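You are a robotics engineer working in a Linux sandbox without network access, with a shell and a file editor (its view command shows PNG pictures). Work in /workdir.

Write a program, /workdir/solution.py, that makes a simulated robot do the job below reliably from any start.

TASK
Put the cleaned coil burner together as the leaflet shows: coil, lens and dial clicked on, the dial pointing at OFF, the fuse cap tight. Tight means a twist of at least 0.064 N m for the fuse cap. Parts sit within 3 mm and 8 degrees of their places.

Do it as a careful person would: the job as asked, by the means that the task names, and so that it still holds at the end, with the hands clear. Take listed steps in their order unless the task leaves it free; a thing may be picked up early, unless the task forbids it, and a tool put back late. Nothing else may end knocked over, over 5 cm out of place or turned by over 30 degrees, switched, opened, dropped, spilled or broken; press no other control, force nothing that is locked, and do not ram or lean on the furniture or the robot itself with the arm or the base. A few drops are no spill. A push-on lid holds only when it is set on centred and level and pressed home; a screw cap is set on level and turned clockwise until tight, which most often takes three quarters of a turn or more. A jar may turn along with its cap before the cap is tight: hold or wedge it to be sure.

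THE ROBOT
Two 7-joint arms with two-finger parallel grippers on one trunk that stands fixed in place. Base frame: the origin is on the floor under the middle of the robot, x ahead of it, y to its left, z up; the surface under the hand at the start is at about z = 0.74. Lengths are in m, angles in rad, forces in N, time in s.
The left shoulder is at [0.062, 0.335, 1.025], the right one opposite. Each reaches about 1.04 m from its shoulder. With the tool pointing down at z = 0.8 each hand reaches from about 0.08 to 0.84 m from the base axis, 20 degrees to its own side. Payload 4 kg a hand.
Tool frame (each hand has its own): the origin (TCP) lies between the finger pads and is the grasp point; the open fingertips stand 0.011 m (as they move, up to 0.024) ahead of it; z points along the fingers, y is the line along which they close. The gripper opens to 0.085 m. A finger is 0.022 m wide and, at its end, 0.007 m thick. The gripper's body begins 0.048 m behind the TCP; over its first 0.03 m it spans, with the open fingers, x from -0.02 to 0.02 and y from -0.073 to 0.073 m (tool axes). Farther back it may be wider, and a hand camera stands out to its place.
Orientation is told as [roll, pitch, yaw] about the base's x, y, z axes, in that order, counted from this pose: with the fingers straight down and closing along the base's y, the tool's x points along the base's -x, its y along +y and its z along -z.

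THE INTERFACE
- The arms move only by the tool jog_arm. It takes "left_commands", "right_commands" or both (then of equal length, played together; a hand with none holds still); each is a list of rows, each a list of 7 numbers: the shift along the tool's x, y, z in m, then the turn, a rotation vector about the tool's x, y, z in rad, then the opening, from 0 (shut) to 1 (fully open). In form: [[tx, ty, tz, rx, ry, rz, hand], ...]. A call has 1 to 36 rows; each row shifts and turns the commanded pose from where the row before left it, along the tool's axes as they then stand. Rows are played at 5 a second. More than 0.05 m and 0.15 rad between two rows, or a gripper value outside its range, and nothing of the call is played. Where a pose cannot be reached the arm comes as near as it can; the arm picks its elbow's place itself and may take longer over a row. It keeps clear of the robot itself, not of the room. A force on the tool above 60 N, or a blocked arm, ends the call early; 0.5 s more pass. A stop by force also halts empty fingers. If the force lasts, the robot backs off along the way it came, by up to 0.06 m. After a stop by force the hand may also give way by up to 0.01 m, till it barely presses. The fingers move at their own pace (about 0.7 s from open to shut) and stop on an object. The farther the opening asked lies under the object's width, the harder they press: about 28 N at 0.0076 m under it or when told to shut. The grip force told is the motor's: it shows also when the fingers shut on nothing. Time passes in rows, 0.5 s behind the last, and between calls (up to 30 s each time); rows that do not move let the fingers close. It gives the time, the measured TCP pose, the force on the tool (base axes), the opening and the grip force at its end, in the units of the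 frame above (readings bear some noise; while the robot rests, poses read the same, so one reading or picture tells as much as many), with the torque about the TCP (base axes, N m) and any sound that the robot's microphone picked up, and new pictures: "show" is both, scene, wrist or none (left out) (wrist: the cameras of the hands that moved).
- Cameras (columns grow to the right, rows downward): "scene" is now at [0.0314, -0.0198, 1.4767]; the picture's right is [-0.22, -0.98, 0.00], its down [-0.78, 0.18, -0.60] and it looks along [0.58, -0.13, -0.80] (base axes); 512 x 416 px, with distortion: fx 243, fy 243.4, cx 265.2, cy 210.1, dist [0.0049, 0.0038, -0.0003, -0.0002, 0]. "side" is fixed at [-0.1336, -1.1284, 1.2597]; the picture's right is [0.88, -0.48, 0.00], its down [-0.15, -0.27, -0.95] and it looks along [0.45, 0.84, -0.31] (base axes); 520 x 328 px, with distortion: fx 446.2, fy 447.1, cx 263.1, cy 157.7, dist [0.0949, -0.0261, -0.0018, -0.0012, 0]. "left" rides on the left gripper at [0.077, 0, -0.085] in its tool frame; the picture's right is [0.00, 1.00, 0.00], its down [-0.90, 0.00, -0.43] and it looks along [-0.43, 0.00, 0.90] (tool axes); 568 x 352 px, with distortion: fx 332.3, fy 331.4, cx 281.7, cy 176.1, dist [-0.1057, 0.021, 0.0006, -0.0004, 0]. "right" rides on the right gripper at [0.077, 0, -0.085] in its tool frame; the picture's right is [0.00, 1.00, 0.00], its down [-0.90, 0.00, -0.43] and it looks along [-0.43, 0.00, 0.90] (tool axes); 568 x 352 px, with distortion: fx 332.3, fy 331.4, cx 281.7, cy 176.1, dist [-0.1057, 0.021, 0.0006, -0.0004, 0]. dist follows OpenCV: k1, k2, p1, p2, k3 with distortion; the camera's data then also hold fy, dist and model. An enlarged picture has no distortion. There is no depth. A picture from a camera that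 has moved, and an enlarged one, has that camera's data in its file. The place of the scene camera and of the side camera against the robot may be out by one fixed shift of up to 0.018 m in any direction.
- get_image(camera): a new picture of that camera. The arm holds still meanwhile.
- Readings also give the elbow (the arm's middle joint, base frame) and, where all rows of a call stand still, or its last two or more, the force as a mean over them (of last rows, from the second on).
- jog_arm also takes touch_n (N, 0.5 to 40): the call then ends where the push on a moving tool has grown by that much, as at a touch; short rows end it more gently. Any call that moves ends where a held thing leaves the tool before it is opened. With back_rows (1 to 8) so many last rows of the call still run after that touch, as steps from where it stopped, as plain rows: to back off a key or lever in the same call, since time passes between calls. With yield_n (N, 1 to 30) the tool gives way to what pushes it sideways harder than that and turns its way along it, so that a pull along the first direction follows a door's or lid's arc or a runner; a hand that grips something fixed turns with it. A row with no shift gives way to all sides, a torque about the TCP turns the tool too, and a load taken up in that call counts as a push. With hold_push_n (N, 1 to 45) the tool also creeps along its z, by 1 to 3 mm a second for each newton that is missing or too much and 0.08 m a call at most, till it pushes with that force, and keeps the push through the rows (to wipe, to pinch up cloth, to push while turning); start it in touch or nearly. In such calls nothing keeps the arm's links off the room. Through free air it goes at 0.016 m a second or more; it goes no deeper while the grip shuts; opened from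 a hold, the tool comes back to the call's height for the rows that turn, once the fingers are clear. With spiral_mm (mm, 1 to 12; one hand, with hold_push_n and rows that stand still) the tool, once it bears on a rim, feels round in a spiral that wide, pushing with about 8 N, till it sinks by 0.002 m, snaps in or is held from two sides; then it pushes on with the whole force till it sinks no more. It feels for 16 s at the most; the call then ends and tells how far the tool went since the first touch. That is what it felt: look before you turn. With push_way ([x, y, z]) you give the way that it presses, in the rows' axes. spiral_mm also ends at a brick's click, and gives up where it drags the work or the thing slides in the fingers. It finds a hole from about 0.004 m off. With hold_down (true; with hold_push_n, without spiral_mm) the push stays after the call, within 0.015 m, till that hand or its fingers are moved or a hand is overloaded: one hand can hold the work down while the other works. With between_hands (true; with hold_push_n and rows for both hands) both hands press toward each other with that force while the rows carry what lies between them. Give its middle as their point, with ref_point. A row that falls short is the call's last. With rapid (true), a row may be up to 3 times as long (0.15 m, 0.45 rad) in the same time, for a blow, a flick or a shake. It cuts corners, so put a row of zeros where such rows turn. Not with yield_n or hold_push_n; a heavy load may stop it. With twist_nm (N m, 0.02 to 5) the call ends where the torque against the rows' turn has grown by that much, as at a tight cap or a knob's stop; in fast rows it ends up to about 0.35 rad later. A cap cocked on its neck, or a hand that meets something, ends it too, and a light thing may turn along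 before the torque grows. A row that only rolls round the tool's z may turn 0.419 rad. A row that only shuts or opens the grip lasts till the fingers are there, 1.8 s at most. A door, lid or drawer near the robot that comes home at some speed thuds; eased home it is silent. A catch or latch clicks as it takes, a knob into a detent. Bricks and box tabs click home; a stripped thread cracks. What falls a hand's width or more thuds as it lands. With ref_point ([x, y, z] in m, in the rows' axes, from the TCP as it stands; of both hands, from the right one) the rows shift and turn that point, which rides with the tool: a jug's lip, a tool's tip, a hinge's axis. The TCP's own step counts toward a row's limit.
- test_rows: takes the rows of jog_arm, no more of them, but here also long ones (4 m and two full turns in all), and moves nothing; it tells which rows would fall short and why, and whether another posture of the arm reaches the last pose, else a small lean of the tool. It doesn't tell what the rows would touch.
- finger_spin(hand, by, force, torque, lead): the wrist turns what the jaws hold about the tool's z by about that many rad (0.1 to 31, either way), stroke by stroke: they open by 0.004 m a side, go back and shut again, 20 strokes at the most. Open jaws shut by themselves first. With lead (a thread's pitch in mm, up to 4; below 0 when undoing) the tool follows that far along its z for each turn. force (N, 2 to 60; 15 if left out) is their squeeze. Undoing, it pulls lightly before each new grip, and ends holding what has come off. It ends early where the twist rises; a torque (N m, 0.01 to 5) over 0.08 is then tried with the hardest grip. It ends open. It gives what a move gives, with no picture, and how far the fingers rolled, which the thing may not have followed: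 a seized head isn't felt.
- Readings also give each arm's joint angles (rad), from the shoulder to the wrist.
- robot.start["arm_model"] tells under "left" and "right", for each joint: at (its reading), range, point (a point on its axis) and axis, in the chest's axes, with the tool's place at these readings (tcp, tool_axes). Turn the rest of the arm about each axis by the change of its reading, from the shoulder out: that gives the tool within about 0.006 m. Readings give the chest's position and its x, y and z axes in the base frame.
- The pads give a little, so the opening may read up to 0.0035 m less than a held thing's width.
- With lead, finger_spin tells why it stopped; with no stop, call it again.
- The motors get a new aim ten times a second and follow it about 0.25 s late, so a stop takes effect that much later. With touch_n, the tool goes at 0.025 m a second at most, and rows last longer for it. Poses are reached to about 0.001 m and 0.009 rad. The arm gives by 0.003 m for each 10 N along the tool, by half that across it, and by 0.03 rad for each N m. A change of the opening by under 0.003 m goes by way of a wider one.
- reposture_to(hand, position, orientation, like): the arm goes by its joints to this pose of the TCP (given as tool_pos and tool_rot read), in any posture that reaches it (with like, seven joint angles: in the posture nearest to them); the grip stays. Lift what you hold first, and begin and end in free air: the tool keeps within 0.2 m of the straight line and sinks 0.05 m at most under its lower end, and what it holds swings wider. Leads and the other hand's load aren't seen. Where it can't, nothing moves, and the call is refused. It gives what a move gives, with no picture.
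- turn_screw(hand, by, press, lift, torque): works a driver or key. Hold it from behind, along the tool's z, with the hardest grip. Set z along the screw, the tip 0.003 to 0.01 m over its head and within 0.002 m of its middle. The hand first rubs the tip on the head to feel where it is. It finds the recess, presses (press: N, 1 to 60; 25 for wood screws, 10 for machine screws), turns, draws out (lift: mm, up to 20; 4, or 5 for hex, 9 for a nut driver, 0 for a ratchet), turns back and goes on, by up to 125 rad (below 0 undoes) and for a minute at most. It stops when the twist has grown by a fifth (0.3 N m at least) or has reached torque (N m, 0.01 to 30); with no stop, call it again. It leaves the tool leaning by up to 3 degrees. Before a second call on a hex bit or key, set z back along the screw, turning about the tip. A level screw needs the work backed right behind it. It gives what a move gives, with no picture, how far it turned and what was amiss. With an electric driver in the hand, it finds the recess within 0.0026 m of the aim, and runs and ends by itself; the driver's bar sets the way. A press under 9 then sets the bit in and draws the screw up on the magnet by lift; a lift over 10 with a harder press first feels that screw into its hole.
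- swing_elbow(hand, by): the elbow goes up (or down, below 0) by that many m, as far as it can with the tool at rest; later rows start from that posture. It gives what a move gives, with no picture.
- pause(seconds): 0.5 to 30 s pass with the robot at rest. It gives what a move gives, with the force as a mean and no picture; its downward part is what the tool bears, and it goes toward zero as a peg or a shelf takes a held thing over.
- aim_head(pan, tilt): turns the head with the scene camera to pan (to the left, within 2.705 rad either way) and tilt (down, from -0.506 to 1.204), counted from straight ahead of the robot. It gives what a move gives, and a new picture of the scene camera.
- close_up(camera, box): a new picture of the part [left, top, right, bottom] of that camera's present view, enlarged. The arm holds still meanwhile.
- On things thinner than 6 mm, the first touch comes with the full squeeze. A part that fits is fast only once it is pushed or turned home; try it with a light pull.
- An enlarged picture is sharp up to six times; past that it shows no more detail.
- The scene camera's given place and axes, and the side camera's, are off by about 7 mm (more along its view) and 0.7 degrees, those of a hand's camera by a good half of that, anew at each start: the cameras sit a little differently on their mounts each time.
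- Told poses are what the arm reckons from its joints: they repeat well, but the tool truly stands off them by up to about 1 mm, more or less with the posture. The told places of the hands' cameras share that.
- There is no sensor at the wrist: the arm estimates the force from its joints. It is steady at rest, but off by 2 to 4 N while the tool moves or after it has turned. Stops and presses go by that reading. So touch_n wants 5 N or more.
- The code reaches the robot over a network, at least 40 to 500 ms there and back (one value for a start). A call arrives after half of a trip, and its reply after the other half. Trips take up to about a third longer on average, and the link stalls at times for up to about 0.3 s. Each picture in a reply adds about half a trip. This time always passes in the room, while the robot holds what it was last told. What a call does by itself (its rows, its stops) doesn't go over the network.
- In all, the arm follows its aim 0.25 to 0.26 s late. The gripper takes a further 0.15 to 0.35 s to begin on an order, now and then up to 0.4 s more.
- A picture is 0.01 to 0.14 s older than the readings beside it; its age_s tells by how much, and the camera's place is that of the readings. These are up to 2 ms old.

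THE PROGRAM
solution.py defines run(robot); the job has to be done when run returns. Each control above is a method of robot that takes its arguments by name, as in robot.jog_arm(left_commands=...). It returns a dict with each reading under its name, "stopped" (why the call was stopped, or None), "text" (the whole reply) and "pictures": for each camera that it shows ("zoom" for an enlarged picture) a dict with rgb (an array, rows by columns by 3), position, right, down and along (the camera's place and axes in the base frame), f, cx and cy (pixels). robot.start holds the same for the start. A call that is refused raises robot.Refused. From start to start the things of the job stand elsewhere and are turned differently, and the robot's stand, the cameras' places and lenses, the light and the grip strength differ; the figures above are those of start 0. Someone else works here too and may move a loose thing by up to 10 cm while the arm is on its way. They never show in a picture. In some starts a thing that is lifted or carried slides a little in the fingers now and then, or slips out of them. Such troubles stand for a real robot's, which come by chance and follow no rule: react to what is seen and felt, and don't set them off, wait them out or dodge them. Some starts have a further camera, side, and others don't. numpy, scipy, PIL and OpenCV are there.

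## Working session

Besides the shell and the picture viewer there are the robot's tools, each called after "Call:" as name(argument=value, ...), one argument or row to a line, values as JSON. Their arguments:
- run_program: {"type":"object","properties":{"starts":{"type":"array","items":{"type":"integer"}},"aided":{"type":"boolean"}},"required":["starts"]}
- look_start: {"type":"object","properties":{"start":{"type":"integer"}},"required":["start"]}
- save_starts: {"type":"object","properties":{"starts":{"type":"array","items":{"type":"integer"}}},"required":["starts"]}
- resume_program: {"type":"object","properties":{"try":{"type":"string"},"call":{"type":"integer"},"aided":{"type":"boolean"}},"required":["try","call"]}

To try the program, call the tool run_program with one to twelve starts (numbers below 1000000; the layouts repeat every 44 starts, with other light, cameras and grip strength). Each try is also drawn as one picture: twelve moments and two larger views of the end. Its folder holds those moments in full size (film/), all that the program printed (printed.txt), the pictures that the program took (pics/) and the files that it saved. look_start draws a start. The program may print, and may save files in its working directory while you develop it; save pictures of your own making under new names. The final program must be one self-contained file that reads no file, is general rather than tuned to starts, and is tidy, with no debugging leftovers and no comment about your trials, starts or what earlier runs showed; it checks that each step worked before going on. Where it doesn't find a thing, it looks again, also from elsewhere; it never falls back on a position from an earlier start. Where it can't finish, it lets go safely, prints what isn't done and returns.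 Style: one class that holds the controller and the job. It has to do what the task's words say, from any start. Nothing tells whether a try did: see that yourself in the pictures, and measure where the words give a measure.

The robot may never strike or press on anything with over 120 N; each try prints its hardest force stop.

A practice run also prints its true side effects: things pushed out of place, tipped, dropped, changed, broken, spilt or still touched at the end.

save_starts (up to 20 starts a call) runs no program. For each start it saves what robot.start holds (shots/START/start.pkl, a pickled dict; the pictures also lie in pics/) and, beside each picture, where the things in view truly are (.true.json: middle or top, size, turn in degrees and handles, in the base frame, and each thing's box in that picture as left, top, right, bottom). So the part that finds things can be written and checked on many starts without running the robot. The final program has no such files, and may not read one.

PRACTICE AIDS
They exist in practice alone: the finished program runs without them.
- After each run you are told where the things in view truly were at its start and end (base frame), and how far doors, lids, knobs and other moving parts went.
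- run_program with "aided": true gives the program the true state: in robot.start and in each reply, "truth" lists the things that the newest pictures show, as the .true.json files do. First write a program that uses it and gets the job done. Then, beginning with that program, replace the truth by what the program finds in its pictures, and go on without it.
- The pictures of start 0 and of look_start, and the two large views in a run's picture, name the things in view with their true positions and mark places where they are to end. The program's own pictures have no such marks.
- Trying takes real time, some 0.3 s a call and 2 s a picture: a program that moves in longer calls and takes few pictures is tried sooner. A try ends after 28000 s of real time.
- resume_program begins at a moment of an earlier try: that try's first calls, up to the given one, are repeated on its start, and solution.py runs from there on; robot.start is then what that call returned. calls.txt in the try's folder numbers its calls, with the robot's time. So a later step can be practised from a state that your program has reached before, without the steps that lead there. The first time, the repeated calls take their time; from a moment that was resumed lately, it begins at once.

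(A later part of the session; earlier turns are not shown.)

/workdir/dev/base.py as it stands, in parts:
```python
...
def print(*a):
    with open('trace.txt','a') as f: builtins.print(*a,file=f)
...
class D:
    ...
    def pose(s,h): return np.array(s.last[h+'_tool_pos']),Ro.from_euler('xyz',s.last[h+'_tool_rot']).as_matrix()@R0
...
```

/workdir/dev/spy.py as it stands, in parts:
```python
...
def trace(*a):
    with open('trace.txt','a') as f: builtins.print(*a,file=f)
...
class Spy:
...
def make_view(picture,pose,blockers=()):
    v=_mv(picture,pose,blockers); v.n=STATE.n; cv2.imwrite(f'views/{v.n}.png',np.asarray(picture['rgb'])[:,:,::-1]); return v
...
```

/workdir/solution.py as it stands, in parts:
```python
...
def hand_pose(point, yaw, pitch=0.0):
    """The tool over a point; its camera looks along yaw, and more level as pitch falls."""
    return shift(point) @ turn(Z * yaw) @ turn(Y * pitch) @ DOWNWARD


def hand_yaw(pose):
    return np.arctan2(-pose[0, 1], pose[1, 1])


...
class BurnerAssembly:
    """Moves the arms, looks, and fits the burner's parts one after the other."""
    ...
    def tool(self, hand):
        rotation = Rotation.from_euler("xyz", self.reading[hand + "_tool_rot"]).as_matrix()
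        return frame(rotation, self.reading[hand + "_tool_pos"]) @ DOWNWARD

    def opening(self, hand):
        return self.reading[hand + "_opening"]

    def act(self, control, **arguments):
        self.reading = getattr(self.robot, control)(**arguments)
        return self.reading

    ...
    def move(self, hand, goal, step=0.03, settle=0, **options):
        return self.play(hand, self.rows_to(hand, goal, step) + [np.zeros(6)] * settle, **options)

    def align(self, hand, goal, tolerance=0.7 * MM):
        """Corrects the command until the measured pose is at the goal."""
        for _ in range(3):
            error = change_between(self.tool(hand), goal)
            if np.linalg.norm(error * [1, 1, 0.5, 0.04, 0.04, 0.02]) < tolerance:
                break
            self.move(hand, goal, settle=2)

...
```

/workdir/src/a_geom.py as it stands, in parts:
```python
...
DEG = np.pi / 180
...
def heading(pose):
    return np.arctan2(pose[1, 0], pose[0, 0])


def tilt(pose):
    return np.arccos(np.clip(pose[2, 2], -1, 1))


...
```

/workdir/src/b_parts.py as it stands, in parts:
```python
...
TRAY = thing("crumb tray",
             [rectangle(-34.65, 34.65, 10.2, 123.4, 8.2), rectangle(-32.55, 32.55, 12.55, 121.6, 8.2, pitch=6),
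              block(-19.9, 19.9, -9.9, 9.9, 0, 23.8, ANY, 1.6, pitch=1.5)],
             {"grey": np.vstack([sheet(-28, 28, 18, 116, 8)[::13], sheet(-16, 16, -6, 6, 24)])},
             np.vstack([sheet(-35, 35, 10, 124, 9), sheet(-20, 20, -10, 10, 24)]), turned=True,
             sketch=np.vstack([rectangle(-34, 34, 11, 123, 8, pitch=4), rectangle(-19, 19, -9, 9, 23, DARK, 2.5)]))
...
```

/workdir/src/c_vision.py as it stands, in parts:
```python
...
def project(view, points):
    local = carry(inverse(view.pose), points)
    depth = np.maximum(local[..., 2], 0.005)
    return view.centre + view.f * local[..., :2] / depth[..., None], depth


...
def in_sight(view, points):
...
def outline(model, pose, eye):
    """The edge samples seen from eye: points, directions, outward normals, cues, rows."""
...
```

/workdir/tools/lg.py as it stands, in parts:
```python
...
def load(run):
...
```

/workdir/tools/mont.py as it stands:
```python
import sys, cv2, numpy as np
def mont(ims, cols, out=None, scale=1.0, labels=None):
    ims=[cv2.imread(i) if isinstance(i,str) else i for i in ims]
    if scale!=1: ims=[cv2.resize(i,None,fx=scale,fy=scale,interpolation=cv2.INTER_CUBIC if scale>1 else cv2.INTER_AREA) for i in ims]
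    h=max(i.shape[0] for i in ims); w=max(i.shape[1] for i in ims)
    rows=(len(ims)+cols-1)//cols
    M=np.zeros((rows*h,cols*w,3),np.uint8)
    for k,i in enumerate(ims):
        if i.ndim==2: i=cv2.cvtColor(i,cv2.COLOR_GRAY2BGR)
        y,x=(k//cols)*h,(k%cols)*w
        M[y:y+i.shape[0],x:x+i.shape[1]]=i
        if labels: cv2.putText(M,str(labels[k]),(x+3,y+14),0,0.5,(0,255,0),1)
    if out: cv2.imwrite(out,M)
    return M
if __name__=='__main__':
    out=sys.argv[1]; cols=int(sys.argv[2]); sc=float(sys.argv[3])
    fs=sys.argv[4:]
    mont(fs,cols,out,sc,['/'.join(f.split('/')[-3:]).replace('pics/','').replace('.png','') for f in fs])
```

```bash
cd /workdir && cat > dev/e7.py <<'E'
def run(robot):
    a=BurnerAssembly.__new__(BurnerAssembly); a.robot=Spy(robot); h='right'
    a.reading=a.robot.pause(seconds=.5); a.jaw={h:a.opening(h)}
    for k in range(12):
        T=a.tool(h); G=hand_pose([.4248,-.1505,T[2,3]-.0005],hand_yaw(T)); a.move(h,G,settle=2); a.align(h,G)
        r=a.act('finger_spin',hand=h,by=6.0,force=15,torque=.08,lead=1.25); a.jaw[h]=a.opening(h); a.robot.get_image(camera='right')
        if r['stopped'] or 'stopped' in r['text']:
            trace({k:v for k,v in r.items() if k not in('pictures','truth') and not k.startswith('left')}); break
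    for tq in (.08,.1,.15,.2,.3,.5):
        r=a.act('finger_spin',hand=h,by=1.5,force=15,torque=tq,lead=1.25); a.robot.get_image(camera='right')
E
cat src/[abcd]_*.py dev/spy.py dev/e7.py > solution.py
```

```text
(no output)
```

Call:
resume_program(
  try="008_start44",
  call=49,
  aided=true,
)

```text
start 44: the program ran to its end; ended at 249 s after 17 calls; force stops 0; side effects: none; picture: runs/009_start44/film.png
truly, at the start (base frame, m): drip bowl middle [0.347, 0.138, 0.759], turned 119.0 degrees; trim ring middle [0.521, 0.104, 0.755], turned -90.0 degrees; fuse middle [0.331, -0.231, 0.766], turned -90.0 degrees; crumb tray middle [0.372, -0.36, 0.762], turned -6.0 degrees; heating coil middle [0.554, -0.272, 0.76], turned -54.0 degrees; heat dial middle [0.333, -0.096, 0.76], turned -35.0 degrees; lamp lens middle [0.347, 0.022, 0.757], turned -14.0 degrees; fuse cap middle [0.364, -0.192, 0.763], turned -70.0 degrees; white cruet middle [0.666, 0.119, 0.778], turned -50.0 degrees; green teacup middle [0.674, 0.039, 0.773], turned -90.0 degrees; yellow shaker middle [0.661, 0.189, 0.766], turned -90.0 degrees; coil burner middle [0.502, -0.096, 0.784], turned -90.0 degrees; sesame tin middle [0.556, -0.46, 0.759], turned -82.0 degrees; starch packet middle [0.471, -0.503, 0.758], turned -85.0 degrees; mirin flask middle [0.391, -0.505, 0.756], turned -94.0 degrees; bamboo board middle [0.451, -0.096, 0.752], turned -90.0 degrees
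truly, at the end (base frame, m): drip bowl middle [0.347, 0.138, 0.759], turned 119.0 degrees; trim ring middle [0.521, 0.104, 0.755], turned -90.0 degrees; fuse middle [0.424, -0.149, 0.816], turned -91.0 degrees; crumb tray middle [0.372, -0.36, 0.762], turned -6.0 degrees; heating coil middle [0.554, -0.272, 0.76], turned -54.0 degrees; heat dial middle [0.333, -0.096, 0.76], turned -35.0 degrees; lamp lens middle [0.347, 0.022, 0.757], turned -14.0 degrees; fuse cap middle [0.424, -0.15, 0.823], turned -68.0 degrees; coil burner middle [0.502, -0.096, 0.784], turned -90.0 degrees; bamboo board middle [0.451, -0.096, 0.752], turned -90.0 degrees; green teacup middle [0.674, 0.039, 0.773], turned -90.0 degrees; dinner tray middle [0.394, 0.384, 0.749], turned -90.0 degrees; sesame tin middle [0.556, -0.46, 0.759], turned -82.0 degrees; mirin flask middle [0.391, -0.505, 0.756], turned -94.0 degrees; starch packet middle [0.471, -0.503, 0.758], turned -85.0 degrees; white cruet middle [0.666, 0.119, 0.778], turned -50.0 degrees
truly, parts that move: brown carton left top flap turns from 90 (shut) to 0 (open) degrees: 0 at the start, 0 to 0 on the way, 0 at the end
```

```bash
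cd /workdir; grep -v "get_image" runs/009_start44/trace.txt | sed 's/ q \[[^]]*\]//' | cut -c1-1300
```

```text
1  pause 
2  t160.5 r [424.6, -149.7, 847.0] [-0.002, 0.003, 2.417] F [0.4, 1.1, -1.0] Mz -0.12 o 0.0343 0.2  
3 align t161.8 r [424.6, -151.0, 846.1] [0.004, -0.003, 2.417] F [-0.4, 1.7, 0.4] Mz 0.09 o 0.0343 0.0  
      TRUTH fuse cap [0.425, -0.15, 0.823] -64.0 0 [0.809, 0.836]
4  t175.0 r [425.2, -150.8, 846.2] [0.003, -0.008, 2.819] F [0.3, -0.3, -0.9] Mz 0.26 o 0.0343 0.1 {'by': 6.0, 'force': 15, 'torque': 0.08, 'lead': 1.25} ['fingers rolled: 0.559', 'strokes: 2', 'stopped: the twist at the wrist rose to the torque asked for']
{'stopped': 'the twist at the wrist rose to the torque asked for', 'text': 'clock: 175.0\nleft_tool_pos: [0.3597, 0.3798, 1.0798]\nleft_tool_rot: [-0.002, 0.0, 1.201]\nleft_wrist_force: [-3.2, -0.5, 0.2]\nleft_mean force: [-3.12, -0.56, 0.23]\nleft_ft_torque: [-0.2, -0.54, -0.32]\nleft_opening: 0.0851\nleft_grasp_force: 0.0\nleft_joint angles: [-0.199, -0.012, -0.028, 1.763, -0.002, 1.389, 2.114]\nleft_elbow: [0.054, 0.3341, 1.4461]\nright_tool_pos: [0.4252, -0.1508, 0.8462]\nright_tool_rot: [0.003, -0.008, 2.819]\nright_wrist_force: [0.3, -0.3, -0.9]\nright_mean force: [0.21, -0.24, -0.88]\nright_ft_torque: [0.24, 0.04, 0.26]\nright_opening: 0.0343\nright_grasp_force: 0.1\nright_joint angles: [0.635, 0.51, 0.258, 1.929, -0.19, 0.737, -0.59]\nright_elbow: [0.229, -0.212, 1.391]\nchest position: [-0.0002, 0.0, 1.0248]\nchest axes: [[1.0, 0.0, 0.0], [0.0, 1.0, 0.0], [0.0, 0.0, 1.0]]\nhead pan, tilt: [-0.178, 1.122]\nfingers rolled: 0.559\nstrokes: 2\nstopped: the twist at the wrist rose to the torque asked for', 'clock': 175.0, 'right_tool_pos': [0.4252, -0.1508, 0.8462], 'right_tool_rot': [0.003, -0.008, 2.819], 'right_wrist_force':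 [0.3, -0.3, -0.9], 'right_mean force': [0.21, -0.24, -0.88], 'right_ft_torque': [0.24, 0.04, 0.26], 'right_opening': 0.0343, 'right_grasp_force': 0.1,
      TRUTH fuse cap [0.425, -0.15, 0.823] -67.0 0 [0.809, 0.836]
6  t187.0 r [425.0, -150.8, 846.3] [0.005, -0.01, 2.798] F [1.3, 1.5, 0.4] Mz -0.05 o 0.0343 0.1 {'by': 1.5, 'force': 15, 'torque': 0.08, 'lead': 1.25} ['fingers rolled: 0.017', 'strokes: 2', 'stopped: the twist at the wrist rose to the torque asked for']
      TRUTH fuse cap [0.425, -0.15, 0.823] -69.0 0 [0.809, 0.836]
8  t198.9 r [425.3, -151.0, 846.4] [0.002, -0.01, 2.736] F [0.3, 1.0, 0.4] Mz -0.07 o 0.0343 0.0 {'by': 1.5, 'force': 15, 'torque': 0.1, 'lead': 1.25} ['fingers rolled: 0.035', 'strokes: 2', 'stopped: the twist at the wrist rose to the torque asked for']
10  t211.5 r [425.5, -151.0, 846.4] [0.0, -0.014, 2.62] F [0.4, 1.1, 0.4] Mz -0.02 o 0.0337 0.0 {'by': 1.5, 'force': 15, 'torque': 0.15, 'lead': 1.25} ['fingers rolled: 0.052', 'strokes: 2', 'stopped: the twist at the wrist rose to the torque asked for']
12  t223.8 r [425.4, -151.3, 846.6] [-0.002, -0.014, 2.485] F [0.3, -0.3, -0.5] Mz -0.02 o 0.0347 0.1 {'by': 1.5, 'force': 15, 'torque': 0.2, 'lead': 1.25} ['fingers rolled: 0.035', 'strokes: 2', 'stopped: the twist at the wrist rose to the torque asked for']
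14  t235.8 r [424.8, -151.0, 846.7] [-0.003, -0.016, 2.306] F [-0.7, 0.1, 0.5] Mz -0.18 o 0.0343 0.1 {'by': 1.5, 'force': 15, 'torque': 0.3, 'lead': 1.25} ['fingers rolled: 0.14', 'strokes: 2', 'stopped: the twist at the wrist rose to the torque asked for']
16  t248.3 r [424.6, -151.2, 847.0] [-0.002, -0.016, 2.042] F [0.7, 0.4, 0.2] Mz 0.01 o 0.0337 0.0 {'by': 1.5, 'force': 15, 'torque': 0.5, 'lead': 1.25} ['fingers rolled: 0.192', 'strokes: 2', 'stopped: the twist at the wrist rose to the torque asked for']
```

```bash
cd /workdir && cat > tools/ov.py <<'E'
import sys,pickle,glob,os
sys.path.insert(0,'/workdir/tools')
from mont import mont
exec(''.join(open(f).read() for f in sorted(glob.glob('/workdir/src/[a-z]_*.py'))))
np.set_printoptions(precision=2,suppress=True,linewidth=200)
def ps(T): return f"[{T[0,3]*1000:.1f} {T[1,3]*1000:.1f} {T[2,3]*1000:.1f} h{heading(T)/DEG:.1f} t{tilt(T)/DEG:.1f}]"
def loadall(f):
    out=[]
    with open(f,'rb') as fh:
        while True:
            try: out.append(pickle.load(fh))
            except EOFError: return out
def fits(run): return loadall(f'/workdir/runs/{run}/fits.pkl')
def view(run,d):
    rgb=cv2.imread(f'/workdir/runs/{run}/views/{d["n"]}.png')[:,:,::-1]
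    v=make_view(dict(rgb=rgb,f=d['f'],cx=d['centre'][0],cy=d['centre'][1]),d['pose']); vars(v).update(d); return v
def draw(v,model,pose,im=None,col=(0,255,0)):
    im=np.ascontiguousarray(v.rgb[:,:,::-1].astype(np.uint8)) if im is None else im
    e=outline(model,pose,v.pose[:3,3]); p=project(v,e.point[in_sight(v,e.point)])[0]
    for x,y in p: im[int(round(y)),int(round(x))]=col
    return im
E
python3 - <<'E'
exec(open('/workdir/tools/ov.py').read())
ims=[]
for run in ('007_start0','008_start44','008_start88'):
    F=[f for f in fits(run) if not isinstance(f['model'],list) and len(f['model'])==len(TRAY.model)]
    f=F[1]; v=view(run,f['views'][0]); print(run,v.n,v.f,ps(f['pose']),ps(f['out'][0]))
    ims.append(draw(v,TRAY.model,f['out'][0]))
ims.append(cv2.imread('runs/007_start0/views/105.png'))
mont(ims,2,'v/a.png',1.3)
E
for s in 44 88; do grep "TRUTH crumb" runs/008_start$s/trace.txt | head -2; done
```

```text
007_start0 98 727.8 [428.6 -364.9 828.4 h84.2 t0.0] [428.4 -365.0 828.2 h84.8 t2.0]
008_start44 68 681.5 [427.7 -366.4 839.4 h84.0 t0.1] [426.7 -366.3 838.9 h84.0 t1.6]
008_start88 69 696.1 [428.3 -365.3 839.9 h84.1 t0.2] [427.2 -365.4 839.8 h83.8 t1.1]
      TRUTH crumb tray [0.372, -0.361, 0.852] -6.0 0 [0.84, 0.864]
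      TRUTH crumb tray [0.526, -0.254, 0.842] -90.0 6 [0.823, 0.861]
      TRUTH crumb tray [0.372, -0.36, 0.852] -6.0 0 [0.84, 0.864]
      TRUTH crumb tray [0.526, -0.253, 0.846] -90.0 1 [0.833, 0.86]
```

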